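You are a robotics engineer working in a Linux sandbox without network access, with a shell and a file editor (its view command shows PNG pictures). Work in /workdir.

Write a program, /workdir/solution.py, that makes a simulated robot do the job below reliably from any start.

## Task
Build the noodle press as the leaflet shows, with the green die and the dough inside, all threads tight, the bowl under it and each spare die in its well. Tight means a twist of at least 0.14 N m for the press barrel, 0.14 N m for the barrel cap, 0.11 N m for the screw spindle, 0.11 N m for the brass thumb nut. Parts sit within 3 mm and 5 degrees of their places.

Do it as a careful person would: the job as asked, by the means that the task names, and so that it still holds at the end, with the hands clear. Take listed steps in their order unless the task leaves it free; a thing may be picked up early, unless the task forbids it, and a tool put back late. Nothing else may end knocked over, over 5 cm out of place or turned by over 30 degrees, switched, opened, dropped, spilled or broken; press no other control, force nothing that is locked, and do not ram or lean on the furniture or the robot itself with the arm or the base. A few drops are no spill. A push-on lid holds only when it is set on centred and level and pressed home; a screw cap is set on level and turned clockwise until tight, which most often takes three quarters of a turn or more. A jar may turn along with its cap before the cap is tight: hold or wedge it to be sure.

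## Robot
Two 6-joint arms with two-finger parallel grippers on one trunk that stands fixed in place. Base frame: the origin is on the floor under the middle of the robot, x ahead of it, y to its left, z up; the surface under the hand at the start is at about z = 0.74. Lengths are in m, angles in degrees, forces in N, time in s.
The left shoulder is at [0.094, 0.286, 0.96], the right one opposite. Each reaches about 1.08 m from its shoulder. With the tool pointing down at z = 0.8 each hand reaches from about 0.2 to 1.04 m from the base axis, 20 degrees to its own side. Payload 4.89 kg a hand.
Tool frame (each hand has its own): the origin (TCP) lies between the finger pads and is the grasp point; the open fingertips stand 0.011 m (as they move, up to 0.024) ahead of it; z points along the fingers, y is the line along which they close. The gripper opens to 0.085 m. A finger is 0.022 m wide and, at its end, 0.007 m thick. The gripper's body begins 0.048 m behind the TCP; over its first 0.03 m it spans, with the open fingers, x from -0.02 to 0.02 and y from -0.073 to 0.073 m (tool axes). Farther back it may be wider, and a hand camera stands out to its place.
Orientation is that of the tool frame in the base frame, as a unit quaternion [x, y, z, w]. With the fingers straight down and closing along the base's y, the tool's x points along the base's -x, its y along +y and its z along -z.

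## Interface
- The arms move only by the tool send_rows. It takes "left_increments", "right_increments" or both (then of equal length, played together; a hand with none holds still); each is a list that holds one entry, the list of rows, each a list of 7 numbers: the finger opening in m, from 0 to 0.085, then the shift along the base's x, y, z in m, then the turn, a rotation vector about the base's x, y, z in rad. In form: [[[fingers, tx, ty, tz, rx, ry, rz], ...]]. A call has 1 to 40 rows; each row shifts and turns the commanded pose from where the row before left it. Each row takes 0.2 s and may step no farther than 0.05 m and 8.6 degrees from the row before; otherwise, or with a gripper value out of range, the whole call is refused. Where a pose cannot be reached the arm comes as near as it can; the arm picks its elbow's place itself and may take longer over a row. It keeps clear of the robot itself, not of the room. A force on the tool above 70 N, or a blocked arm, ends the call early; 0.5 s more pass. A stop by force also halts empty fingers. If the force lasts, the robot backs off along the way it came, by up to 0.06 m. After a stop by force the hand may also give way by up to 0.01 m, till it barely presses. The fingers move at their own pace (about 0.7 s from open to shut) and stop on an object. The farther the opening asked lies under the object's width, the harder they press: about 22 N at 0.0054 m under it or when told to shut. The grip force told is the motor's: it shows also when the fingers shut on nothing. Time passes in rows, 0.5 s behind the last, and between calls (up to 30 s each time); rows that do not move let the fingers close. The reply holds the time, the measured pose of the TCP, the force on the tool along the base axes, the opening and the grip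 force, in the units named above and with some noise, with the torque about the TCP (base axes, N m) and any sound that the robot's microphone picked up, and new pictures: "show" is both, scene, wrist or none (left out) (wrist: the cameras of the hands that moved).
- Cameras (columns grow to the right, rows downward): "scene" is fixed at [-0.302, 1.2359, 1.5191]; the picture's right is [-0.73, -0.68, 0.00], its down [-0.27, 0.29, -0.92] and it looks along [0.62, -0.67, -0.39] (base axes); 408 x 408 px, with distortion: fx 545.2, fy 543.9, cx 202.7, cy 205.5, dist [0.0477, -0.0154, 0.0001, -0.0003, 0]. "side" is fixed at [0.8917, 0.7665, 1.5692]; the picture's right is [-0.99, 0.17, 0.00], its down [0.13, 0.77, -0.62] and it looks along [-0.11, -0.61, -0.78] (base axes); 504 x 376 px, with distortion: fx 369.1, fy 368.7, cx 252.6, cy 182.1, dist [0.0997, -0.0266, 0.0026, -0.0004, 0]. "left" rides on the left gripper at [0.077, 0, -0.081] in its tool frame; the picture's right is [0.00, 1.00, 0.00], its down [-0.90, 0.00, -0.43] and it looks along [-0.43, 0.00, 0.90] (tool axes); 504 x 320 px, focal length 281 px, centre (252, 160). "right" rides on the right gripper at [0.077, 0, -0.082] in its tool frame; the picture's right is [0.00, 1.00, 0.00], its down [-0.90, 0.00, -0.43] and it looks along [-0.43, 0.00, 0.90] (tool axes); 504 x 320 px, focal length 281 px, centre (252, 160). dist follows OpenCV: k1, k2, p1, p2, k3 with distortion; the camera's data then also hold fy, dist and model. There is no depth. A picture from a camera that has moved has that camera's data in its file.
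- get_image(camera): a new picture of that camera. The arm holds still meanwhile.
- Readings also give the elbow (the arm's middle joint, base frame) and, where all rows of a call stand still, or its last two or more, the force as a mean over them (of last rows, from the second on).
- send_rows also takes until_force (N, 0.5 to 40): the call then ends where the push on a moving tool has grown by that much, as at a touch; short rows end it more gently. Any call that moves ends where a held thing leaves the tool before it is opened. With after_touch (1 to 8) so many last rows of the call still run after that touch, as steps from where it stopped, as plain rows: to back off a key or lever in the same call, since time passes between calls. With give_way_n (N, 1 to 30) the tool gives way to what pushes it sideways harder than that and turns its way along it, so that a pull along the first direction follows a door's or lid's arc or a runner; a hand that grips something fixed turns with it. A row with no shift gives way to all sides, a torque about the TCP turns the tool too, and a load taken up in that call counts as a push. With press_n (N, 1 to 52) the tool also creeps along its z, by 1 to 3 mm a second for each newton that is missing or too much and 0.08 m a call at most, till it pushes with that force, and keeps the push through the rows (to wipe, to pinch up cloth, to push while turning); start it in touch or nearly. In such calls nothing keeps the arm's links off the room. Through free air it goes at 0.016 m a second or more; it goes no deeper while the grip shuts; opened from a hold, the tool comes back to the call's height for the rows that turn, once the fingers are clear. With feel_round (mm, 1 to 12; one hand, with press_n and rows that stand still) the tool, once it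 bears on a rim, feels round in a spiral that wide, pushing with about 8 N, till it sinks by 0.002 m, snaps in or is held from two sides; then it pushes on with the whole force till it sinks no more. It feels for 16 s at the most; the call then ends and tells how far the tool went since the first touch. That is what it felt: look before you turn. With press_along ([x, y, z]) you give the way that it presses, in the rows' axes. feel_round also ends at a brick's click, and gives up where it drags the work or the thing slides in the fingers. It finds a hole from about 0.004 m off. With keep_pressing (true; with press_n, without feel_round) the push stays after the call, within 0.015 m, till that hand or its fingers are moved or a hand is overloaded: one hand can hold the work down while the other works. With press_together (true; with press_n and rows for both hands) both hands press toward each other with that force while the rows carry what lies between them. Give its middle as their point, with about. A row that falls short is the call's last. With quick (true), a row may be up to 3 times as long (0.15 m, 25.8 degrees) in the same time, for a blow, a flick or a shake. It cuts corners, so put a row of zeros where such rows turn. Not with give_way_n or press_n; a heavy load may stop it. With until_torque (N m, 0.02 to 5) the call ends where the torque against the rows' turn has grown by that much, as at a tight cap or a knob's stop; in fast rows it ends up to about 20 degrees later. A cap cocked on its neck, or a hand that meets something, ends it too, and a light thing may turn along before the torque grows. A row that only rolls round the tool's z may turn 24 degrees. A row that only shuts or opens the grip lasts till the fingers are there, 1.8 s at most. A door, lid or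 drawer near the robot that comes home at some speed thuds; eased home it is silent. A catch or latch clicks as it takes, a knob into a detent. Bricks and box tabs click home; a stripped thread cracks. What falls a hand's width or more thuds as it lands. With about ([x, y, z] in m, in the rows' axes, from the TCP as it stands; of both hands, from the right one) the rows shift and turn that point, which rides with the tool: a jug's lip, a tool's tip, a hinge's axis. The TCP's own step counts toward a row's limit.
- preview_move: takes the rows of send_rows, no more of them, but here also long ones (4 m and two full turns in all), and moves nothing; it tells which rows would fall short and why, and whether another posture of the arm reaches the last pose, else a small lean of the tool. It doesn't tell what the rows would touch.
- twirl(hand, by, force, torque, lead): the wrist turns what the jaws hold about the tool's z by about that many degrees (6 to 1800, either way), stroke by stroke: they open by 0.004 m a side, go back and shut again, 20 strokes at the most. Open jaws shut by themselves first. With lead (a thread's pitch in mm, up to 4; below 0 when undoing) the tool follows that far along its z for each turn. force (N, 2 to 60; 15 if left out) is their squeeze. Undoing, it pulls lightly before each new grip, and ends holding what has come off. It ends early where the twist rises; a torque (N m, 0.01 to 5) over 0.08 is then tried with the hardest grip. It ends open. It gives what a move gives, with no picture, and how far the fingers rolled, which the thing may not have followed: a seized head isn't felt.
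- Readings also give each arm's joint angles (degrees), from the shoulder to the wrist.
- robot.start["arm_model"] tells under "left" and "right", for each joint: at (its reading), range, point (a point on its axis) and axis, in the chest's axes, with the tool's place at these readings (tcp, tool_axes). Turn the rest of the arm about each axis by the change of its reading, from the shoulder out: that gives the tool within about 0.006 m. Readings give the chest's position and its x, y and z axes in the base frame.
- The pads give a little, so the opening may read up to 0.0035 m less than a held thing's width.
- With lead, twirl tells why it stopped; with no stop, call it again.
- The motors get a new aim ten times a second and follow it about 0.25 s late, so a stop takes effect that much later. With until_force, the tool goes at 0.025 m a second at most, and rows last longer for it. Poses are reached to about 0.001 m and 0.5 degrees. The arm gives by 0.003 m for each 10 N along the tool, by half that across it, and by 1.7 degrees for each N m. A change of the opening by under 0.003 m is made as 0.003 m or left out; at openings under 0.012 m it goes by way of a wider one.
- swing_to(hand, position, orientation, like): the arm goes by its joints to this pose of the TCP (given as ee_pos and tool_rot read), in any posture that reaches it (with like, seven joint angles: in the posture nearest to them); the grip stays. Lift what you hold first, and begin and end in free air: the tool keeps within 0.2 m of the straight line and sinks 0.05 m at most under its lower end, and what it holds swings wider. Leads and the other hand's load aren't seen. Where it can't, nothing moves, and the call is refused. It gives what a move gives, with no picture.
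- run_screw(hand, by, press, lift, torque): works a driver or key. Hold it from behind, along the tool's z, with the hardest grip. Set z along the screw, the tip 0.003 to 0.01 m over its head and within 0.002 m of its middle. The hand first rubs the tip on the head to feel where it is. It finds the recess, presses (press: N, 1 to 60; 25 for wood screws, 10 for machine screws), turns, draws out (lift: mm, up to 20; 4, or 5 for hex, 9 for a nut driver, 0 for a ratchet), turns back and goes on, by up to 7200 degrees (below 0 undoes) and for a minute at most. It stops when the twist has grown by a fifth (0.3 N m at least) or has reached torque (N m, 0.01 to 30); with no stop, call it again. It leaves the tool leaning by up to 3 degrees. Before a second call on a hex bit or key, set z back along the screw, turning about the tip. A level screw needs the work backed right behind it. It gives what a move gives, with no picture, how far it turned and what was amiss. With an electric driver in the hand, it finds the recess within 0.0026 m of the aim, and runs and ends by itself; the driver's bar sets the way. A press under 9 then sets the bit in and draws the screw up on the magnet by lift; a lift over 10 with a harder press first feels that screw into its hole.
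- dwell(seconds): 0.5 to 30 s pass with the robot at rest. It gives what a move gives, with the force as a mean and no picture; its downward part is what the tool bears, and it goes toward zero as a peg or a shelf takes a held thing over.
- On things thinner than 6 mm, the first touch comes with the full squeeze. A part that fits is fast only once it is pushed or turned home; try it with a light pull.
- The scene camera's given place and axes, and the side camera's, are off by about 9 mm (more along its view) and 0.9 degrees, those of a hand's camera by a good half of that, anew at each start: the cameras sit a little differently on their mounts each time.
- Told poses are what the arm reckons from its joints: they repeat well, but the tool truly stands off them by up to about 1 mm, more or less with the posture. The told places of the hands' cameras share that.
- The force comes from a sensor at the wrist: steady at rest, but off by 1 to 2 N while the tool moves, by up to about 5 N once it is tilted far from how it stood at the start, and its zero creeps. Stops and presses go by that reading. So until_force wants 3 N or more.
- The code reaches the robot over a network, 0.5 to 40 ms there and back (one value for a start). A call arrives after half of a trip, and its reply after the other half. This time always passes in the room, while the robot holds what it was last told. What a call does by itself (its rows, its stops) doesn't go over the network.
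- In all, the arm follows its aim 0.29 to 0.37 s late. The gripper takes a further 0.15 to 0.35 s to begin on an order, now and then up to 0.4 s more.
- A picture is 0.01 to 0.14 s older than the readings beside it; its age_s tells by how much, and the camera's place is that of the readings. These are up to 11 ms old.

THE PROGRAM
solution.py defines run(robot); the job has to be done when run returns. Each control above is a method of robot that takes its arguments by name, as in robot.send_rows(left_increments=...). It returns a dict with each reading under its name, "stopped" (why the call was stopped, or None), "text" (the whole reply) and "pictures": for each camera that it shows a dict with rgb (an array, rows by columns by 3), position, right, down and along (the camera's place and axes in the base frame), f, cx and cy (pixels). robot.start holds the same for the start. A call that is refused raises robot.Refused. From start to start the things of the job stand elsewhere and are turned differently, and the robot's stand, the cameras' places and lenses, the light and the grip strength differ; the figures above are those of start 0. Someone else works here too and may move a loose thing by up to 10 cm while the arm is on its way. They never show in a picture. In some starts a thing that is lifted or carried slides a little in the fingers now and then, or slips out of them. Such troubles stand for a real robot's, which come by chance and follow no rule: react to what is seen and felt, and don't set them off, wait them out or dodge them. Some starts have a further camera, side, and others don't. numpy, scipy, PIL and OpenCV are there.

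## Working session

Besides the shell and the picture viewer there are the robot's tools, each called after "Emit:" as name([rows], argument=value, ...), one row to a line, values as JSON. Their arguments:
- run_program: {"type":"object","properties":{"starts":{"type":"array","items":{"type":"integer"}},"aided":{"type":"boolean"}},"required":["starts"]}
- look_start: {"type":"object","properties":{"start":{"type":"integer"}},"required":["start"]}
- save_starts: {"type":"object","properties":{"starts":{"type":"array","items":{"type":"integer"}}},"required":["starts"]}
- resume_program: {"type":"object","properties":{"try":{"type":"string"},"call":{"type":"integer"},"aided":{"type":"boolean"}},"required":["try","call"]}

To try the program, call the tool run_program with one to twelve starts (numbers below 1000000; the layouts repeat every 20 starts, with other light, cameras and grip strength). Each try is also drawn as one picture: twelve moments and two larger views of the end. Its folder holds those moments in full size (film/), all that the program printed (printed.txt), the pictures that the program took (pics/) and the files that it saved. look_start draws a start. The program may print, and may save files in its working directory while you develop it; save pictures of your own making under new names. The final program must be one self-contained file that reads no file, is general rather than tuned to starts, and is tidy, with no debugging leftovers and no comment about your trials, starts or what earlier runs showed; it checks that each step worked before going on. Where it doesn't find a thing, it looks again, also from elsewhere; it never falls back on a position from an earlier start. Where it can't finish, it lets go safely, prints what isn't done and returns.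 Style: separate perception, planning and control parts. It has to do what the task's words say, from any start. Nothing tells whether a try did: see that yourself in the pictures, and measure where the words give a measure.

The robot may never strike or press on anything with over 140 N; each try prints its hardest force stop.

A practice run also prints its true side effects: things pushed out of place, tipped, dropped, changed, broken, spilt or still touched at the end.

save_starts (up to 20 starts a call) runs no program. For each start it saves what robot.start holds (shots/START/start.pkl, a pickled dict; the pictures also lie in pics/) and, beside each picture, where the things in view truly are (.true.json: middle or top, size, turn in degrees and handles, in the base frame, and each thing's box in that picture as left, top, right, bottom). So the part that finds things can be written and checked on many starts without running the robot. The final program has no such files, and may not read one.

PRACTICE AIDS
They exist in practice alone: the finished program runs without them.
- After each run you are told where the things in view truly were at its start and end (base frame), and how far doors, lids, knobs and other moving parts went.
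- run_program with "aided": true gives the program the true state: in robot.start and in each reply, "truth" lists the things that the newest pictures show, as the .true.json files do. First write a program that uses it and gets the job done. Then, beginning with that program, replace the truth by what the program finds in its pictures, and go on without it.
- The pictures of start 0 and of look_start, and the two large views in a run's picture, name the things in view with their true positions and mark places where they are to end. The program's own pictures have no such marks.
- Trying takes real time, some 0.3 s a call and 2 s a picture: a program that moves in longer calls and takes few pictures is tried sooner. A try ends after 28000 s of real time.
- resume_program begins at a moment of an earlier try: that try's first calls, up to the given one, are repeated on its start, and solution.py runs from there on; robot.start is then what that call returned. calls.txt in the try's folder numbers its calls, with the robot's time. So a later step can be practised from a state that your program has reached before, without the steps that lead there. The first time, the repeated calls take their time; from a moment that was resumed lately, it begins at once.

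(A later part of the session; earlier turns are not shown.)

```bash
    def turn_pressing(self, degrees, force):
        self.send([turned_about(self.aim, self.aim[:3, 3], turn('z', degrees * part)) for part in (0.5, 1)],
                  press_n=force)
        self.check_load()

    def set_jaws(self, opening):
        self.jaws = min(opening, FULLY_OPEN)
        self.send([self.aim] * 5)

    def close_gently(self, width, least):
        """Closes on a soft thing in small steps, each from a wider opening, until the squeeze is just enough."""
        for opening in width - np.arange(1.5, 4.1, 0.5) * MM:
            self.set_jaws(opening)
            if self.squeeze >= least:
                return
            self.set_jaws(width + 4 * MM)

    def release(self, opening):
        self.load, self.grip = None, None
        self.set_jaws(opening)

    def twirl(self, degrees, pitch, torque=None):
        """Turns what is between the fingers. Returns how far they rolled and whether the twist ended the turn."""
        options = {'torque': torque} if torque else {}
        reply = self.robot.twirl(hand=self.side, by=degrees, force=20, lead=float(np.sign(degrees) * pitch), **options)
        stopped = self.read(reply)
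        self.aim, self.jaws = self.pose.copy(), min(self.opening, FULLY_OPEN)
        return abs(reply['fingers rolled']), bool(stopped) and 'twist' in stopped


class Arms:
    """Both arms. One of them is out over the table at a time; the other waits at its side."""

    def __init__(self, robot, scene):
        chest = np.array(robot.start['chest position'])
        self.both = [Arm(robot, Workspace(side, Kinematics(robot.start['arm_model'][side], chest), scene))
                     for side in ('left', 'right')]
        self.scene, self.out = scene, None

    def park(self, arm):
        arm.travel(pose([0.35, 0.55 * arm.space.sign, self.scene.table + 0.3], tool_axes(0)))

    def use(self, space):
        """Hands over to the arm of that workspace."""
        if self.out and self.out.space is not space:
            self.park(self.out)
        self.out = next(arm for arm in self.both if arm.space is space)
        return self.out

    def in_turn(self):
        """Both arms, the one that is out first."""
        return sorted(self.both, key=lambda arm: arm is not self.out)


EOF
cat > src/75_lookout.py <<'EOF'
# ----------------------------------------------------------------------------
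# Control: moving the cameras and keeping the scene up to date
# ----------------------------------------------------------------------------
class Lookout:
    FOUND = 0.40            # the score from which a search has found a thing
    CONFIRMED = 0.42        # the support from which a thing is where it was expected
    SURVEY = [(0.42, 0.12, None), (0.42, 0.44, None), (0.68, 0.44, None), (0.68, 0.13, None),
              (0.90, 0.12, 160), (0.90, 0.42, 160)]
    ROUND_THE_STAND = [(135, -20, -0.05, 0.05), (135, 0, 0, 0), (45, 0, 0, 0), (0, 20, -0.08, 0.02),
                       (-45, 0, 0, 0), (-90, 0, -0.07, 0.06), (-135, 0, 0, 0)]

    def __init__(self, arms, scene):
        self.arms, self.scene = arms, scene

    def views_from(self, arm, tools, clearance=0.02):
        """Pictures from those of the tool poses that the arm can get to."""
        self.arms.use(arm.space)
        views = []
        for tool in tools:
            if tool is not None and arm.space.room([tool], arm.opening, load=arm.load) > clearance:
                arm.travel(tool)
                views.append(self.picture(arm))
        return views

    def picture(self, arm):
        if arm.load:
            self.scene.put(arm.load.thing, arm.pose @ arm.load.in_hand)
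        return arm.picture()

    def survey(self, offset=0.0):
        """Pictures of the whole table from above, each arm taking its own half."""
        views = []
        for arm in self.arms.in_turn():
            tools, space = [], arm.space
            for x, y, back in self.SURVEY:
                eye = np.array([x - offset, (y - offset) * space.sign, self.scene.table + 0.41])
                axes = (tool_axes(space.kinematics.outward(eye - [0.1, 0, 0]) + back * space.sign, -22) if back
                        else tool_axes(0, -15))
                choices = [pose(eye + rise * UP - axes @ CAMERA_AT, axes) for rise in (0, 0.03, 0.06)]
                tools.append(next((t for t in choices if space.room([t], arm.opening, load=arm.load) > 0.02), None))
            views += self.views_from(arm, tools)
        return views

    def begin(self):
        """Finds the stand and the leaflet, calibrates both cameras on the stand, then finds the loose things."""
        scene, views = self.scene, []
        for arm in self.arms.both:
            arm.set_jaws(FULLY_OPEN)
        self.arms.park(self.arms.both[1])
        for offset in (0.0, 0.05, -0.03):
            views += self.survey(offset)
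            for arm in self.arms.both:
                arm.camera.learn_wood([view for view in views if view.camera is arm.camera])
            scene.top = table_top(views, scene.table)
            if self.spot(views, STAND):
                break
        else:
            raise Mishap('the stand is nowhere to be seen')
        leaflet, score = find_leaflet(views, scene)
        if score > 0.8:
            scene.put(LEAFLET, leaflet)
        for arm in self.arms.in_turn():
            self.calibrate(arm)
        if LEAFLET in scene.places:
            scene.put(LEAFLET, locate(views, LEAFLET, leaflet, scene, Leeway(0.012, 2.0)).place)
        for thing in LOOSE_THINGS:
            if not self.spot(views, thing, ('lying',) if thing in (BARREL, SPINDLE) else ('upright',)):
                scene.lost[thing] = None

    def calibrate(self, arm):
        kinematics = arm.space.kinematics
        for _ in range(4):
            over = self.scene.on_stand((-20, 0), 160)[:3, 3]
            spoke = (over - kinematics.base) * [1, 1, 0]
            over -= unit(spoke) * max(0.0, np.linalg.norm(spoke) - 0.85)
            views = self.views_from(arm, [pose(over + out * unit(spoke) + rise * UP,
                                               tool_axes(kinematics.outward(over) + yaw * arm.space.sign, lean))
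                                          for yaw, lean, out, rise in self.ROUND_THE_STAND])
            place, supports = calibrate(arm.camera, views, self.scene)
            if len(supports) >= 4 and min(supports) > 0.55:
                self.scene.put(STAND, place)
                arm.camera.calibrated = True
                return
            arm.camera.mount = np.eye(4)
            self.scene.lose(STAND)
            self.find(STAND)
        raise Mishap(f'the {arm.side} camera could not be calibrated')

    def spot(self, views, thing, postures=None):
        """Searches the pictures for a thing and enters it in the scene. Returns whether it was found."""
        if thing is LEAFLET:
            place, score = find_leaflet(views, self.scene)
            score -= 0.4
        else:
            place, score = search(views, thing, self.scene, postures or thing.postures)
        if score >= self.FOUND:
            self.scene.put(thing, raised(place, self.scene.table - place[2, 3]) if thing is STAND else place)
        return score >= self.FOUND

    def find(self, thing):
        """Looks for a lost thing: first from over its last place, then all over the table."""
        last, views = self.scene.lost[thing], []
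        if last is not None:
            point = np.array([*last[:2], self.scene.table])
            for arm, yaw in itertools.product(self.arms.in_turn(), (0, 120)):
                tool = arm.space.vantage(point, 0.36, arm.opening, arm.load, yaw)
                if tool is not None:
                    views += self.views_from(arm, [tool])
                    if self.spot(views, thing):
                        return True
        for offset in (0.0, 0.05):
            views += self.survey(offset)
            for other in list(self.scene.lost):
                self.spot(views, other)
            if thing not in self.scene.lost:
                return True
        return False

    def find_lost(self, *needed):
        """Finds all that has gone astray. A thing that is not needed is given up after one search."""
        while self.scene.lost:
            thing = STAND if STAND in self.scene.lost else next(iter(self.scene.lost))
            if not self.find(thing):
                if thing is STAND or thing in needed:
                    raise Mishap(f'the {thing.name} is nowhere to be seen')
                del self.scene.lost[thing]

    def look(self, arm, target=None):
        """Takes a picture, measures the target in it, and notes which of the things in view have gone."""
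        scene, view = self.scene, self.picture(arm)
        for thing, place in list(scene.places.items()):
            if thing in scene.mounted or thing in scene.lost or (arm.load and thing is arm.load.thing):
                continue
            if thing is target or self.in_plain_view(view, thing, place):
                sighting = locate([view], thing, place, scene, resting_leeway(thing, place, 6 * MM))
                if sighting.support < (self.CONFIRMED if thing is target else 0.7 * self.CONFIRMED):
                    scene.lose(thing)
                elif thing is target:
                    scene.put(thing, sighting.place)
        return view

    def in_plain_view(self, view, thing, place):
        ray = thing.middle(place) - view.eye
        return (np.linalg.norm(ray) < 0.4 and angle_between(ray, -UP) < 55
                and Outline(view, thing, place, self.scene).seen > (0.45 if thing is STAND else 0.7))

    def held(self, view, load):
        """The load's pose in the tool frame as the picture shows it, or None where it does not."""
        axes = view.tool[:3, :3] @ turn('x', 90)
        sighting = locate([view], load.thing, view.tool @ load.in_hand, self.scene,
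                          Leeway(8 * MM, 14.0, axes, lift=0.5 * MM, tilt=0.5))
        return inverse(view.tool) @ sighting.place if sighting.support > 0.3 else None


EOF
cat > src/80_fitter.py <<'EOF'
# ----------------------------------------------------------------------------
# Control: taking parts, carrying them and fitting them
# ----------------------------------------------------------------------------
class Fitter:
    TORQUE = 0.26
    DOUGH_SQUEEZE = 2.2

    def __init__(self, arms, scene, planner, lookout):
        self.arms, self.scene, self.planner, self.lookout = arms, scene, planner, lookout
        self.first_sight = None

    def approach(self, thing, berths):
        """Hovers over the thing until it is seen where the plan has it. Returns the leg."""
        for _ in range(5):
            if thing not in self.scene.places:
                self.scene.lost.setdefault(thing, None)
            self.lookout.find_lost(thing)
            leg, expected = self.planner.next_leg(thing, berths), self.scene.places[thing]
            if leg is None:
                raise Mishap(f'there is no way to bring the {thing.name} to its place')
            arm = self.arms.use(leg.pick.space)
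            arm.jaws = leg.pick.grip.ajar
            arm.travel(arm.space.hover(leg.pick.tool(expected), arm.jaws))
            self.lookout.look(arm, thing)
            if not self.scene.lost and level_distance(expected, self.scene.places[thing]) < 3.5 * MM:
                return leg
        raise Mishap(f'the {thing.name} is not where it seems to be')

    def take(self, thing, berths):
        """Grips the thing and lifts it a little. Returns the berth for which it was taken."""
        leg = self.approach(thing, berths)
        arm, grip, place = self.arms.out, leg.pick.grip, self.scene.places[thing]
        tool = leg.pick.tool(place)
        arm.glide(backed(tool, min(0.03, np.linalg.norm(arm.aim[:3, 3] - tool[:3, 3]))))
        if arm.feel_toward(tool, force=5.0, stride=4 * MM):
            raise Mishap(f'the fingers met something on their way to the {thing.name}')
        if thing is DOUGH:
            arm.close_gently(grip.width, self.DOUGH_SQUEEZE)
        else:
            arm.set_jaws(0.0)
        if not arm.holds(grip.width):
            arm.set_jaws(grip.ajar)
            raise Mishap(f'the fingers missed the {thing.name}')
        in_hand = inverse(grip.tool)
        miss = inverse(arm.pose) @ tool
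        arm.load, arm.grip = Load(thing, shifted(in_hand, miss[:3, 3] * [1, 0, 1])), grip
        self.first_sight = self.lookout.held(self.lookout.picture(arm), arm.load)
        arm.glide(raised(arm.aim, 0.02), stride=0.008)
        return leg.berth

    def note_slide(self, view):
        """Corrects the load's pose in the hand where the picture shows that it has slid since it was last seen."""
        load = self.arms.out.load
        sight = self.lookout.held(view, load)
        if sight is None or self.first_sight is None:
            return
        slide = sight @ inverse(self.first_sight)
        middle = load.thing.middle(load.in_hand)
        if (np.linalg.norm(apply(slide, middle) - middle) > 1.2 * MM
                or np.degrees(np.linalg.norm(rotation_between(self.first_sight, sight))) > 3):
            load.in_hand, self.first_sight = slide @ load.in_hand, sight

    def hover_over(self, berth):
        """Brings the load, by sight, to where the berth's way begins. Returns the tool's poses along that way."""
        for _ in range(6):
            carrier = self.arms.out
            self.lookout.find_lost()
            arm, load = self.arms.use(carrier.space), carrier.load
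            way = berth.poses(self.scene)
            stance = self.planner.stance(arm.space, load.thing, arm.grip, way, load.in_hand, arm.aim)
            if stance is None:
                raise Mishap(f'the {load.thing.name} cannot be brought in as it is held')
            goal = stance.tool(way[0], load.in_hand)
            if np.linalg.norm(goal - arm.aim) < 0.15 and np.linalg.norm((goal - arm.aim)[:3, 3]) < 0.012:
                arm.glide(goal)
            else:
                arm.travel(goal)
            self.note_slide(self.lookout.look(arm, berth.support))
            tools = [stance.tool(place, load.in_hand) for place in berth.poses(self.scene)] if not self.scene.lost else []
            if tools and np.linalg.norm((tools[0] - goal)[:3, 3]) < 2.5 * MM:
                arm.glide(tools[0])
                return tools
        raise Mishap(f'the {load.thing.name} could not be lined up')

    def let_go(self, place):
        """Opens the fingers, enters the part at this place and draws back."""
        arm = self.arms.out
        thing, ajar = arm.load.thing, arm.grip.ajar
        arm.release(ajar)
        self.scene.put(thing, place)
        self.draw_back()

    def draw_back(self):
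        arm = self.arms.out
        arm.glide(arm.space.hover(arm.aim, arm.jaws))

    def put_down(self, berth):
        """Puts the load on the table or into the holder."""
        arm = self.arms.out
        thing, tool = arm.load.thing, self.hover_over(berth)[-1]
        arm.feel_toward(raised(tool, 0 if thing is DOUGH else -3 * MM))
        if berth.support and arm.pose[2, 3] > tool[2, 3] + 0.015:
            arm.feel_round(5, 3)
            arm.feel_toward(raised(arm.aim, tool[2, 3] - arm.aim[2, 3] - 3 * MM))
        if arm.pose[2, 3] > tool[2, 3] + 4 * MM:
            raise Mishap(f'the {thing.name} met something before it was down')
        self.let_go(shifted(berth.poses(self.scene)[-1], (arm.pose - tool)[:3, 3] * [1, 1, 0]))

    def fetch(self, step):
        """Carries a part, by as many legs as it needs, to over its place. Returns the tool's poses on the way in."""
        for _ in range(6):
            berth = self.take(step.thing, step.berths)
            if berth in step.berths:
                return self.hover_over(berth)
            self.put_down(berth)
        raise Mishap(f'the {step.thing.name} does not get to its place')

    def foot(self):
        """The height of the load's foot over the table, in millimetres."""
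        arm = self.arms.out
        return ((arm.pose @ arm.load.in_hand)[2, 3] - self.scene.table) / MM

    def lower_to(self, height, force=3.0):
        """Lowers the load until its foot is at that height or touches. Returns whether it touched."""
        arm = self.arms.out
        return arm.feel_toward(raised(arm.aim, (height - self.foot()) * MM), force)

    def home_of(self, step):
        return self.scene.places[STAND] @ step.spot(step.home)

    def set(self, step):
        """Sets a die into its recess."""
        self.fetch(step)
        self.lower_to(step.home - 3)
        if self.foot() > step.home + 1.6:
            self.arms.out.feel_round(6, 4)
        if self.foot() > step.home + 2.6:
            raise Mishap(f'the {step.thing.name} does not go in')
        self.let_go(self.home_of(step))

    def feed(self, step):
        """Lowers a part into the barrel as far as the fingers allow and lets it go."""
        self.fetch(step)
        if self.lower_to(step.touch) and step.thing is not DOUGH:
            self.arms.out.feel_round(5, 3)
            self.lower_to(step.touch)
        if self.foot() > step.touch + 7:
            raise Mishap(f'the {step.thing.name} does not go in')
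        self.let_go(self.home_of(step))

    def key(self, step):
        """Lowers the wheel on to the square and turns it until it sinks."""
        arm = self.fetch(step) and self.arms.out
        self.lower_to(step.home - 3)
        if self.foot() > step.touch + 8:
            arm.feel_round(4, 3)
            self.lower_to(step.home - 3)
        bearing_height = self.foot()
        way = 1 if arm.space.kinematics.roll(arm.aim) > 50 else -1
        for _ in range(22):
            if self.foot() < max(step.home + 3, bearing_height - 3):
                break
            arm.turn_pressing(5 * way, 3)
        self.lower_to(step.home - 3, force=5.0)
        if self.foot() > step.home + 2.5:
            raise Mishap('the wheel does not go on to its square')
        place = self.home_of(step)
        self.let_go(pose(place[:3, 3], turn('z', bearing((arm.pose @ arm.load.in_hand)[:3, 0]))))

    def screw(self, step):
        """Sets a part on its thread and turns it until it is tight."""
        arm = self.fetch(step) and self.arms.out
        in_hand = arm.load.in_hand
        if np.linalg.norm(in_hand[:2, 3]) > 1.5 * MM or angle_between(in_hand[:3, 2], -UP) > 3:
            raise Mishap(f'the {step.thing.name} sits askew in the fingers')
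        self.lower_to(step.touch - 4)
        if self.foot() > step.touch + 2.2:
            arm.feel_round(5, 3)
        if abs(self.foot() - step.touch) > 3.5:
            raise Mishap(f'the {step.thing.name} does not sit on its thread')
        needed, turned, tight = (step.touch - step.home) / step.pitch * 360, 0.0, False
        arm.load, arm.grip = None, None
        self.scene.put(step.thing, self.home_of(step))
        while not tight and turned < needed + 700:
            rolled, tight = arm.twirl(int(np.clip(needed + 300 - turned, 360, 1800)), step.pitch, self.TORQUE)
            turned += max(rolled, 60)
        self.draw_back()
        if not tight or turned < 0.7 * needed:
            raise Mishap(f'the {step.thing.name} did not come tight in its place')

    def slide(self, step):
        """Brings the bowl under the bridge and pushes it against the pins."""
        arm = self.fetch(step) and self.arms.out
        raise NotImplementedError


EOF
python3 - <<'EOF'
s=open('/workdir/src/80_fitter.py').read()
a=s.index('    def slide(self')
s=s[:a]+'''    def slide(self, step):
        """Brings the bowl in under the bridge, sets it down and pushes it against the pins."""
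        if not self.bowl_in_lane(step):
            _, before, under, down = self.fetch(step)
            arm = self.arms.out
            if arm.feel_toward(before, 4.0, 4 * MM) or arm.feel_toward(under, 4.0, 4 * MM):
                raise Mishap('the bowl met something on its way in')
            arm.feel_toward(raised(down, -3 * MM))
            place = arm.pose @ arm.load.in_hand
            self.let_go(pose([*place[:2, 3], self.home_of(step)[2, 3]]))
        push = self.planner.bowl_push([arm.space for arm in self.arms.in_turn()])
        if push is None:
            raise Mishap('there is no room to push the bowl home')
        arm, tools = self.arms.use(push[0]), push[1]
        arm.jaws = PUSH_OPENING
        arm.travel(raised(tools[0], 0.03))
        if arm.feel_toward(tools[0], 5.0, 4 * MM):
            raise Mishap('the fingers met something behind the bowl')
        arm.probe(tools, 3.0)
        self.scene.put(BOWL, self.home_of(step))
        reached = int(np.argmin([np.linalg.norm(tool - arm.aim) for tool in tools]))
        arm.follow(tools[max(reached - 6, 0):reached][::-1] or tools[:1])
        self.draw_back()

    def bowl_in_lane(self, step):
        """Whether the bowl stands on the board in line with its place."""
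        if BOWL not in self.scene.places:
            return False
        x, y, z = (inverse(self.home_of(step)) @ self.scene.places[BOWL])[:3, 3] / MM
        return abs(x) < 12 and -70 < y < 5 and abs(z) < 5


'''
open('/workdir/src/80_fitter.py','w').write(s)
s=open('/workdir/src/25_catalogue.py').read()
s=s.replace('''    def middle(self, place):
        return apply(place, self.shape.middle)
''','''    @property
    def postures(self):
        return ('upright', 'lying') if self.lying else ('upright',)

    def middle(self, place):
        return apply(place, self.shape.middle)
''')
s=s.replace("('pale',), width=3 * MM, tips=24 * MM)","('pale',), width=4 * MM)")
open('/workdir/src/25_catalogue.py','w').write(s)
s=open('/workdir/src/35_fit.py').read()
s=s.replace('''@dataclass
class Sighting:''','''def resting_leeway(thing, place, shift):
    """The leeway of a thing that rests on a level surface."""
    turns = thing.period or angle_between(place[:3, 2], UP) % 170 > 10
    return Leeway(shift, np.degrees(0.6 * shift / thing.shape.radius) if turns else 0.0)


@dataclass
class Sighting:''')
open('/workdir/src/35_fit.py','w').write(s)
EOF
cat > src/90_job.py <<'EOF'
# ----------------------------------------------------------------------------
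# The job: every step is done, checked, and tried anew if it went wrong
# ----------------------------------------------------------------------------
class Job:
    TABLE = 0.74
    ATTEMPTS = 7

    def __init__(self, robot):
        self.scene = Scene(self.TABLE)
        self.arms = Arms(robot, self.scene)
        self.planner = Planner(self.scene, [arm.space for arm in self.arms.both])
        self.lookout = Lookout(self.arms, self.scene)
        self.fitter = Fitter(self.arms, self.scene, self.planner, self.lookout)

    def build(self):
        self.lookout.begin()
        for step in STEPS:
            self.insist(step)

    def insist(self, step):
        for _ in range(self.ATTEMPTS):
            try:
                self.free_hands()
                getattr(self.fitter, step.fitting)(step)
                self.confirm(step)
                self.scene.mounted.append(step.thing)
                return
            except Mishap as mishap:
                print(f'{step.thing.name}: {mishap}')
                self.recover()
        raise Mishap(f'the {step.thing.name} could not be fitted')

    def confirm(self, step):
        """Measures in a picture that the part is in its place."""
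        scene, thing, arm = self.scene, step.thing, self.arms.out
        if thing is DOUGH:
            arm.travel(arm.space.vantage(scene.on_stand(step.at, 181)[:3, 3], 0.13, arm.opening))
        view = self.lookout.look(arm, STAND)
        home = pose(self.fitter.home_of(step)[:3, 3], scene.places[thing][:3, :3])
        leeway = Leeway(5 * MM) if step.fitting in ('set', 'slide') else Leeway(1 * MM, 6.0 * bool(thing.period), lift=0.01)
        sighting = locate([view], thing, home, scene, leeway)
        error = (sighting.place - home)[:3, 3] / MM
        print('   confirm', thing.name, np.round(error, 1), round(sighting.support, 2), round(sighting.seen, 2))
        scene.put(thing, home)

    def recover(self):
        """Notes a part that has been dropped, and draws the hand out of where it got stuck."""
        for arm in self.arms.both:
            if arm.load and not arm.holds(arm.grip.width):
                self.scene.put(arm.load.thing, arm.pose @ arm.load.in_hand)
                self.scene.lose(arm.load.thing)
                arm.release(arm.grip.ajar)
        arm = self.arms.out
        arm.send(arm.space.line(arm.aim, raised(arm.aim, 0.02) if arm.load else arm.space.hover(arm.aim, arm.jaws), 0.01))

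    def free_hands(self):
        """Puts down what a hand still holds."""
        for arm in self.arms.in_turn():
            if arm.load:
                self.arms.use(arm.space)
                self.lookout.find_lost()
                stop = self.planner.stop_for(arm.space, arm.load, arm.grip, arm.pose[:3, 3])
                if stop is None:
                    raise Mishap(f'there is no place to put the {arm.load.thing.name} down')
                self.arms.use(arm.space)
                self.fitter.put_down(stop)

    def finish(self):
        self.free_hands()
        self.arms.park(self.arms.out)


def run(robot):
    job = Job(robot)
    try:
        job.build()
    except (Mishap, robot.Refused) as failure:
        print('Stopped:', failure)
    job.finish()
    undone = [step.thing.name for step in STEPS if step.thing not in job.scene.mounted]
    print('Not done: ' + ', '.join(undone) if undone else 'The noodle press is built.')
EOF
cat > dev/trace.py <<'EOF'
# ---- dev tracing (aided runs): logs to log.txt, pickles views ----
import pickle, time, traceback, functools
LOG=open('log.txt','w'); TRUTH={}; REC=[]; T0=time.time(); CALLS=[0]
NAMES={'noodle press stand':STAND,'enamel bowl':BOWL,'green noodle die':GREEN_DIE,'white noodle die':WHITE_DIE,'orange noodle die':ORANGE_DIE,'blue noodle die':BLUE_DIE,'rice dough':DOUGH,'brass piston':PISTON,'red hand wheel':WHEEL,'press barrel':BARREL,'barrel cap':CAP,'screw spindle':SPINDLE,'brass thumb nut':NUT,'green saucer':SAUCER,'spindle holder':HOLDER,'leaflet':LEAFLET}
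np.set_printoptions(precision=1,suppress=True,linewidth=200)
def log(*a): print(f'[{CALLS[0]}]',*a,file=LOG,flush=True)
_print=print
def print(*a,**k):
    if 'file' not in k:
        log('PRINT',*a)
        if str(a[0]).startswith('   '): return
    _print(*a,**k)
def terr(thing,place):
    t=TRUTH.get(thing)
    if t is None or thing is LEAFLET: return ''
    e=(apply(place,[0,0,thing.height/2])-t['centre'])*1e3
    return f"err{e} tilt {angle_between(place[:3,2],UP):.0f}/{t['tilt']}"
class Spy:
    def __init__(s,r): s.r=r; s.start=r.start; s.Refused=r.Refused
    def __getattr__(s,n):
        def f(**k):
            CALLS[0]+=1; r=getattr(s.r,n)(**k)
            if n=='get_image':
                TRUTH.clear(); TRUTH.update({NAMES[t['name']]:t for t in r.get('truth',[])}); log('pic',k['camera'])
            else:
                side='left' if 'left_increments' in k or k.get('hand')=='left' else 'right'
                o={a:b for a,b in k.items() if 'incre' not in a}
                extra=[l[:160] for l in r['text'].split('\n') if l and not l.startswith(('left','right','chest','clock','truth','stopped'))]
                log(n,side,o,len(k.get(side+'_increments',[[]])[0]),np.array(r[side+'_ee_pos'])*1e3-[0,0,740],'F',np.array(r[side+'_ft_force']),'open',round(r[side+'_opening']*1e3,1),r[side+'_finger_force'],(r['stopped'] or '')[:150],*extra)
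            return r
        return f
_locate=locate; DEPTH=[0]
def locate(views,thing,guess,scene,leeway):
    s=_locate(views,thing,guess,scene,leeway)
    if not DEPTH[0]: log(f'   locate {thing.name} sup {s.support:.2f} seen {s.seen:.2f} moved {(thing.middle(s.place)-thing.middle(guess))*1e3} {np.degrees(np.linalg.norm(rotation_between(guess,s.place))):.1f}°',terr(thing,s.place))
    return s
def quiet(f,show):
    def g(*a,**k):
        DEPTH[0]+=1
        try: r=f(*a,**k)
        finally: DEPTH[0]-=1
        log('  ',f.__name__,show(a,r)); return r
    return g
search=quiet(search,lambda a,r:f'{a[1].name} score {r[1]:.2f} '+(f'{r[0][:3,3]*1e3} {terr(a[1],r[0])}' if r[0] is not None else ''))
calibrate=quiet(calibrate,lambda a,r:f'{np.array(r[1])*100} {a[0].mount[:3,3]*1e3}')
find_leaflet=quiet(find_leaflet,lambda a,r:f'{r[1]:.2f}')
def traced(cls,name):
    f=getattr(cls,name)
    def g(self,*a,**k):
        log('>>',name,*[getattr(x,'name',None) or getattr(getattr(x,'thing',None),'name','') for x in a],f't={time.time()-T0:.0f}')
        return f(self,*a,**k)
    setattr(cls,name,g)
for n in('take','hover_over','put_down','let_go'): traced(Fitter,n)
for n in('insist','confirm','recover'): traced(Job,n)
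traced(Lookout,'find')
_picture=Lookout.picture
def picture(self,arm):
    v=_picture(self,arm); sc=self.scene
    REC.append(dict(call=CALLS[0],side=arm.side,told=v.told,f=v.focal,c=v.centre,tool=v.tool,opening=v.opening,mount=arm.camera.mount,wood=arm.camera.wood,places={t.name:p for t,p in sc.places.items()},mounted=[t.name for t in sc.mounted],load=arm.load and (arm.load.thing.name,arm.load.in_hand),truth={t.name:d for t,d in TRUTH.items()},top=None))
    return v
Lookout.picture=picture
_run=run
def run(robot):
    try: _run(Spy(robot))
    except Exception: log(traceback.format_exc()); _print(traceback.format_exc()[-700:])
    pickle.dump(REC,open('rec.pkl','wb')); _print('calls',CALLS[0],'s',round(time.time()-T0))
EOF
python3 build.py dev/trace.py && python3 -c "exec(open('/workdir/tools/lib.py').read())"
```

```text
(no output)
```

Emit:
run_program(starts=[110], aided=true)

```text
start 110: the program ran to its end; ended at 798 s after 326 calls; force stops 0; side effects: none; picture: runs/017_start110/film.png
truly, at the start (base frame, m): noodle press stand middle [0.694, 0.009, 0.79], turned -98.0 degrees; enamel bowl middle [0.448, 0.287, 0.762], turned 17.0 degrees; green noodle die middle [0.336, -0.277, 0.746], turned -178.0 degrees; white noodle die middle [0.538, -0.059, 0.746], turned -110.0 degrees; orange noodle die middle [0.678, -0.322, 0.746], turned 68.0 degrees; blue noodle die middle [0.405, -0.068, 0.746], turned 162.0 degrees; rice dough middle [0.64, 0.426, 0.761], turned -7.0 degrees; brass piston middle [0.508, 0.132, 0.754], turned 145.0 degrees; red hand wheel middle [0.531, -0.412, 0.746], turned 104.0 degrees; press barrel middle [0.613, 0.25, 0.767], turned 17.0 degrees; barrel cap middle [0.728, 0.215, 0.754], turned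 -61.0 degrees; screw spindle middle [0.532, 0.004, 0.752], turned 157.0 degrees; brass thumb nut middle [0.409, 0.071, 0.749], turned -80.0 degrees; spindle holder middle [0.535, -0.19, 0.755], turned -90.0 degrees; green saucer middle [0.67, 0.35, 0.743], turned -90.0 degrees; leaflet middle [0.944, -0.24, 0.873], turned -87.0 degrees
truly, at the end (base frame, m): noodle press stand middle [0.694, 0.009, 0.79], turned -98.0 degrees; enamel bowl middle [0.699, 0.044, 0.782], turned 36.0 degrees; green noodle die middle [0.699, 0.043, 0.843], turned -172.0 degrees; white noodle die middle [0.62, -0.08, 0.762], turned -103.0 degrees; orange noodle die middle [0.679, -0.087, 0.762], turned 120.0 degrees; blue noodle die middle [0.74, -0.096, 0.762], turned 109.0 degrees; rice dough middle [0.639, 0.428, 0.761], turned -11.0 degrees; brass piston middle [0.508, 0.132, 0.754], turned 145.0 degrees; red hand wheel middle [0.531, -0.412, 0.746], turned 104.0 degrees; press barrel middle [0.699, 0.044, 0.875], turned 56.0 degrees; barrel cap middle [0.728, 0.215, 0.754], turned -61.0 degrees; screw spindle middle [0.524, 0.01, 0.753], turned 171.0 degrees; brass thumb nut middle [0.409, 0.071, 0.749], turned -80.0 degrees
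bowl: the fingers missed the bowl
barrel: the barrel sits askew in the fingers
dough: the fingers missed the dough
dough: the fingers missed the dough
dough: the fingers missed the dough
dough: the fingers missed the dough
dough: the fingers missed the dough
dough: the fingers missed the dough
dough: the fingers missed the dough
Stopped: the dough could not be fitted
Not done: dough, piston, cap, spindle, wheel, thumb nut
calls 326 s 608
```

```bash
cd /workdir && ls runs/017_start110 && grep -v "^\[[0-9]*\] pic" runs/017_start110/log.txt | cut -c1-230 | sed -n '30,150p'
```

```text
calls.txt
film
film.png
log.txt
pics
printed.txt
rec.pkl
solution.py
[48] send_rows left {} 15 [696.5  28.3 161.5] F [-0.2 -0.3  0.6] open 85.3 0.0 
[50] send_rows left {} 12 [628.5  70.2 182.2] F [-0.7 -0.4  0.3] open 85.3 0.1 
[52] send_rows left {} 12 [696.9  28.5 161.4] F [-0.6  0.3  0.6] open 85.3 0.1 
[54] send_rows left {} 9 [637.   64.9 221.8] F [ 0.2 -0.2  0. ] open 85.3 0.1 
[56] send_rows left {} 9 [696.6  28.2 161.3] F [-0.8  0.   0.6] open 85.3 0.2 
[57]    calibrate [79.7 81.3 79.9 84.  76.6 76.2 78.6] [-1.8  3.7  0.4]
[57]    locate leaflet sup 0.80 seen 0.67 moved [1.3 4.8 0. ] 0.5° 
[57]    search bowl score 0.74 [447.5 287.1 740.1] err[-0.5  0.1  0.1] tilt 0/0
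[57]    search wheel score 0.70 [ 531.1 -412.   740.1] err[0.1 0.  0.1] tilt 0/0
[57]    search saucer score 0.77 [670.  349.9 740.2] err[ 0.  -0.1  0.2] tilt 0/0
[57]    search barrel score 0.50 [569.3 236.8 772.5] err[ 0.  -0.1  0.1] tilt 97/97
[57]    search cap score 0.71 [728.  214.4 740.2] err[-0.  -0.6  0.2] tilt 0/0
[57]    search green die score 0.78 [ 336.2 -276.7  740. ] err[ 0.2  0.3 -0. ] tilt 0/0
[57]    search orange die score 0.58 [ 678.1 -322.   740. ] err[ 0.1 -0.   0. ] tilt 0/0
[57]    search blue die score 0.82 [404.9 -69.  740. ] err[-0.1 -1.   0. ] tilt 0/0
[57]    search white die score 0.69 [538.3 -59.3 740.1] err[ 0.3 -0.3  0.1] tilt 0/0
[57]    search dough score 0.70 [640.3 425.6 739.7] err[ 0.3 -0.4 -0.3] tilt 0/0
[57]    search spindle score 0.56 [529.4  48.4 745.5] err[ 0.6 -1.1 -0.1] tilt 82/82
[57]    search piston score 0.70 [507.6 131.9 740.5] err[-0.4 -0.1  0.5] tilt 0/0
[57]    search thumb nut score 0.64 [409.9  70.8 740.1] err[ 0.9 -0.2  0.1] tilt 0/0
[57]    search spindle holder score 0.59 [ 534.9 -190.2  740.6] err[-0.1 -0.2  0.6] tilt 0/0
[57] >> insist orange die t=92
[57] >> take orange die  t=92
[58] send_rows left {} 23 [350.2 548.8 301.7] F [-0.2 -0.5  0.2] open 85.3 0.1 
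[59] send_rows right {} 15 [ 677.4 -322.2   90.8] F [-0.5  0.   0.2] open 53.3 0.1 
[60]    locate orange die sup 0.71 seen 1.00 moved [-1.  -0.5 -0. ] 0.0° err[-0.9 -0.5  0. ] tilt 0/0
[61] send_rows right {} 6 [ 676.  -322.8   60.3] F [ 0.2 -0.2  0. ] open 53.3 0.1 
[62] send_rows right {'until_force': 5.0} 10 [ 676.3 -322.5   30. ] F [-0.4 -0.1  0.3] open 53.3 0.1 
[63] send_rows right {} 5 [ 676.2 -322.5   30.1] F [-0.5 -0.3  0.4] open 42.1 24.7 
[64]    locate orange die sup 0.66 seen 0.72 moved [ 0.1 -0.1 -0. ] 2.0° err[-0.8 -0.6  0. ] tilt 2/0
[65] send_rows right {} 6 [ 676.3 -322.4   50.4] F [ 0.2 -0.1 -0.8] open 42.1 25.2 
[65] >> hover_over  t=107
[66] send_rows right {} 23 [678.1 -88.4  66.1] F [ 0.  -0.3  0.2] open 42.1 24.5 
[67]    locate stand sup 0.74 seen 0.35 moved [ 0.1 -0.6  0. ] 0.1° err[-0.2 -0.6  0. ] tilt 0/0
[67]    locate orange die sup 0.77 seen 0.73 moved [ 0.   0.1 -0.1] 2.1° err[-0.2 -0.6 -0.1] tilt 2/0
[68] send_rows right {} 2 [678.4 -89.4  66.1] F [ 0.1 -0.5 -0.3] open 42.1 24.3 
[69] send_rows right {'until_force': 3.0} 18 [678.3 -89.6  46.2] F [0.2 0.1 0.5] open 42.1 24.0 stopped in row 17 (right hand): the force on the tool changed by as much as was asked; the commanded pose now lies on the row's line, 
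[69] >> let_go  t=116
[70] send_rows right {} 5 [678.3 -89.6  46.2] F [0.2 0.1 0.4] open 53.6 0.1 
[71] send_rows right {} 8 [678.2 -89.7 106.7] F [-0.1 -0.4 -0.4] open 53.6 0.1 
[71] >> confirm orange die t=118
[72]    locate stand sup 0.73 seen 0.43 moved [ 0.3 -0.   0. ] 0.0° err[ 0.  -0.6  0. ] tilt 0/0
[72]    locate orange die sup 0.83 seen 0.84 moved [-0.9 -0.3  0. ] 0.0° err[-0.  -0.9  0. ] tilt 0/0
[72]    locate white die sup 0.72 seen 0.80 moved [ 0.3 -1.1  0. ] 0.0° err[ 0.6 -1.4  0.1] tilt 0/0
[72]    locate orange die sup 0.82 seen 0.84 moved [-1.1 -0.2  0. ] 0.0° err[-0.  -0.9  0. ] tilt 0/0
[72] PRINT    confirm orange die [-1.1 -0.2  0. ] 0.82 0.84
[72] >> insist blue die t=119
[72] >> take blue die  t=119
[73] send_rows right {} 17 [405.9 -68.6  88.4] F [-0.1 -1.1  0.2] open 53.6 0.1 
[74]    locate blue die sup 0.80 seen 1.00 moved [ 0.5  0.4 -0. ] 0.0° err[ 0.4 -0.5  0. ] tilt 0/0
[75] send_rows right {} 6 [405.9 -68.4  58. ] F [ 0.3 -0.3  0.3] open 53.6 0.0 
[76] send_rows right {'until_force': 5.0} 10 [406.2 -68.2  28.6] F [-0.9  0.   0.2] open 53.6 0.2 
[77] send_rows right {} 5 [406.2 -68.2  28.7] F [-0.6 -0.1  0.4] open 42.1 24.2 
[78]    locate blue die sup 0.80 seen 0.65 moved [-0.3 -0.1  0.5] 2.8° err[ 0.  -0.7  0.6] tilt 3/0
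[79] send_rows right {} 6 [406.2 -68.   48.4] F [ 0.1 -0.5 -0.8] open 42.1 24.6 
[79] >> hover_over  t=128
[80] send_rows right {} 27 [741.8 -96.4  62.8] F [-0.2 -0.7  0.2] open 42.1 24.9 
[81]    locate stand sup 0.64 seen 0.30 moved [-0.1  0.1  0. ] 0.1° err[-0.1 -0.5  0.1] tilt 0/0
[81]    locate blue die sup 0.79 seen 0.68 moved [-0.6 -0.  -0.5] 1.9° err[-0.6 -1.  -0.4] tilt 2/0
[82] send_rows right {} 4 [742.6 -97.1  63.5] F [-0.7 -0.4 -0.3] open 42.1 24.6 
[83] send_rows right {'until_force': 3.0} 16 [742.8 -97.4  46.6] F [ 0.1 -1.6  0. ] open 42.1 24.9 stopped in row 15 (right hand): the force on the tool changed by as much as was asked; the commanded pose now lies on the row's lin
[83] >> let_go  t=136
[84] send_rows right {} 5 [742.8 -97.4  46.7] F [ 0.1 -0.8  0.3] open 53.6 0.0 
[85] send_rows right {} 8 [747.7 -99.8 106.8] F [ 0.5 -1.  -0.4] open 53.6 0.0 
[85] >> confirm blue die t=138
[86]    locate stand sup 0.66 seen 0.35 moved [0.1 0.2 0. ] 0.3° err[ 0.  -0.4  0.1] tilt 0/0
[86]    locate blue die sup 0.72 seen 0.85 moved [0.6 0.9 0. ] 0.0° err[-0.3 -0.3  0.1] tilt 0/0
[86]    locate blue die sup 0.71 seen 0.85 moved [1.  0.9 0. ] 0.0° err[-0.3 -0.3  0.1] tilt 0/0
[86] PRINT    confirm blue die [1.  0.9 0. ] 0.71 0.85
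[86] >> insist white die t=139
[86] >> take white die  t=139
[87] send_rows right {} 23 [539.1 -59.1  88.9] F [-0.5 -0.2  0. ] open 53.6 0.1 
[88]    locate white die sup 0.80 seen 0.96 moved [-0.5 -0.7  0. ] 0.0° err[-0.2 -1.   0.1] tilt 0/0
[88]    locate spindle sup 0.74 seen 1.00 moved [-0.6 -0.2  0. ] 0.6° err[ 0.  -1.3 -0.1] tilt 82/82
[89] send_rows right {} 6 [538.2 -59.5  58.9] F [ 0.4 -0.4  0. ] open 53.6 0.1 
[90] send_rows right {'until_force': 5.0} 10 [538.7 -59.4  29.4] F [-0.2  0.2  0.4] open 53.6 0.1 
[91] send_rows right {} 5 [538.7 -59.4  29.5] F [-0.1  0.   0.5] open 41.6 25.4 
[92]    locate white die sup 0.82 seen 0.63 moved [-0.2 -0.   0.3] 1.4° err[ 0.3 -1.2  0.4] tilt 1/0
[93] send_rows right {} 6 [538.4 -59.2  49.2] F [ 0.1  0.4 -1.9] open 41.6 24.4 
[93] >> hover_over  t=149
[94] send_rows right {} 18 [621.  -78.   64.3] F [-0.4  0.2  0. ] open 41.6 24.6 
[95]    locate stand sup 0.71 seen 0.38 moved [-0.  -0.1  0. ] 0.4° err[-0.  -0.4  0.1] tilt 0/0
[95]    locate white die sup 0.87 seen 0.66 moved [-0.2 -0.2  0.7] 1.2° err[-0.4 -1.9  0.6] tilt 1/0
[96] send_rows right {} 2 [621.7 -79.   64.1] F [-0.6 -0.6  0.6] open 41.6 25.1 
[97] send_rows right {'until_force': 3.0} 17 [621.7 -78.6  48.1] F [-0.5 -0.6  0.2] open 41.6 24.5 stopped in row 14 (right hand): the force on the tool changed by as much as was asked; the commanded pose now lies on the row's lin
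[98] send_rows right {'press_n': 6, 'feel_round': 4, 'press_along': [0, 0, -1]} 3 [620.7 -81.   45.5] F [0.4 2.2 0.2] open 41.6 24.9 stopped in row 3 (right hand): it sank and bears again, or is held from two sides; the commanded 
[98] >> let_go  t=162
[99] send_rows right {} 5 [620.6 -81.   45.5] F [-0.1  0.4 -0.6] open 53.3 0.1 
[100] send_rows right {} 8 [620.2 -81.5 105. ] F [ 0.2 -0.5 -0.7] open 53.3 0.0 
[100] >> confirm white die t=165
[101]    locate stand sup 0.69 seen 0.47 moved [-0.2 -0.1  0. ] 0.0° err[-0.2 -0.5  0.1] tilt 0/0
[101]    locate white die sup 0.77 seen 0.84 moved [-0.6 -1.5  0. ] 0.0° err[ 0.  -1.4  0.1] tilt 0/0
[101]    locate white die sup 0.77 seen 0.84 moved [-0.4 -1.4  0. ] 0.0° err[ 0.  -1.4  0.1] tilt 0/0
[101] PRINT    confirm white die [-0.4 -1.4  0. ] 0.77 0.84
[101] >> insist bowl t=166
[101] >> take bowl  t=166
[102] send_rows right {} 19 [ 349.8 -551.   300.1] F [ 0.7  0.1 -0.4] open 53.3 0.1 
[103] send_rows left {} 10 [430.6 349.2 112.7] F [-0.5  0.2  0.4] open 20.3 0.1 
[104]    locate bowl sup 0.83 seen 0.89 moved [-0.3  0.5  0. ] 0.0° err[-0.7  0.5  0.1] tilt 0/0
[105] send_rows left {} 5 [432.2 345.5  83.1] F [-0.6  0.1  0. ] open 20.3 0.0 
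[106] send_rows left {'until_force': 5.0} 10 [432.9 340.7  53.8] F [-0.3  0.1  0.1] open 20.3 0.0 
[107] send_rows left {} 5 [432.9 340.7  53.8] F [-0.2  0.1  0.1] open 0.0 18.1 
[108] send_rows left {} 5 [432.9 340.7  53.8] F [-0.3 -0.1  0. ] open 20.0 0.0 
[108] PRINT bowl: the fingers missed the bowl
[108] >> recover t=180
[109] send_rows left {} 9 [430.5 350.1 113. ] F [-0.3  0.1 -0.5] open 20.0 0.0 
[109] >> take bowl  t=181
[110] send_rows left {} 2 [430.5 350.  113. ] F [-0.4  0.  -0.3] open 20.0 0.2 
[111]    locate bowl sup 0.08 seen 0.84 moved [ 5. -4. -0.] 0.0° err[-66.8 -69.4   0.1] tilt 0/0
[111] >> find bowl t=186
[112] send_rows left {} 10 [482.5 286.2 255.6] F [ 0.8  0.6 -0.6] open 20.0 0.1 
[113]    search bowl score 0.54 [518.3 352.5 740.1] err[-0.7 -0.5  0.1] tilt 0/0
[114] send_rows left {} 10 [502.1 415.3 113.1] F [-0.5 -0.4  0.7] open 20.0 0.0 
[115]    locate bowl sup 0.86 seen 0.89 moved [0.  0.2 0. ] 0.0° err[-0.7 -0.3  0.1] tilt 0/0
[116] send_rows left {} 5 [503.4 411.2  83.4] F [-0.2  0.2  0.2] open 20.0 0.0 
[117] send_rows left {'until_force': 5.0} 10 [504.2 406.6  54.1] F [-0.1  0.   0.6] open 20.0 0.0 
[118] send_rows left {} 5 [504.3 406.7  54.1] F [-0.1  0.   0.6] open 4.4 21.8 
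[119]    locate bowl sup 0.72 seen 0.67 moved [ 0.8  0.3 -1.4] 1.0° err[ 0.4 -1.5 -1.3] tilt 1/0
[120] send_rows left {} 6 [504.2 406.9  73.5] F [ 0.  -0.2 -1.6] open 4.4 22.5 
[120] >> hover_over  t=199
[121] send_rows left {} 25 [566.4 102.6 112.8] F [-0.4  0.3 -0.5] open 4.4 21.9 
```

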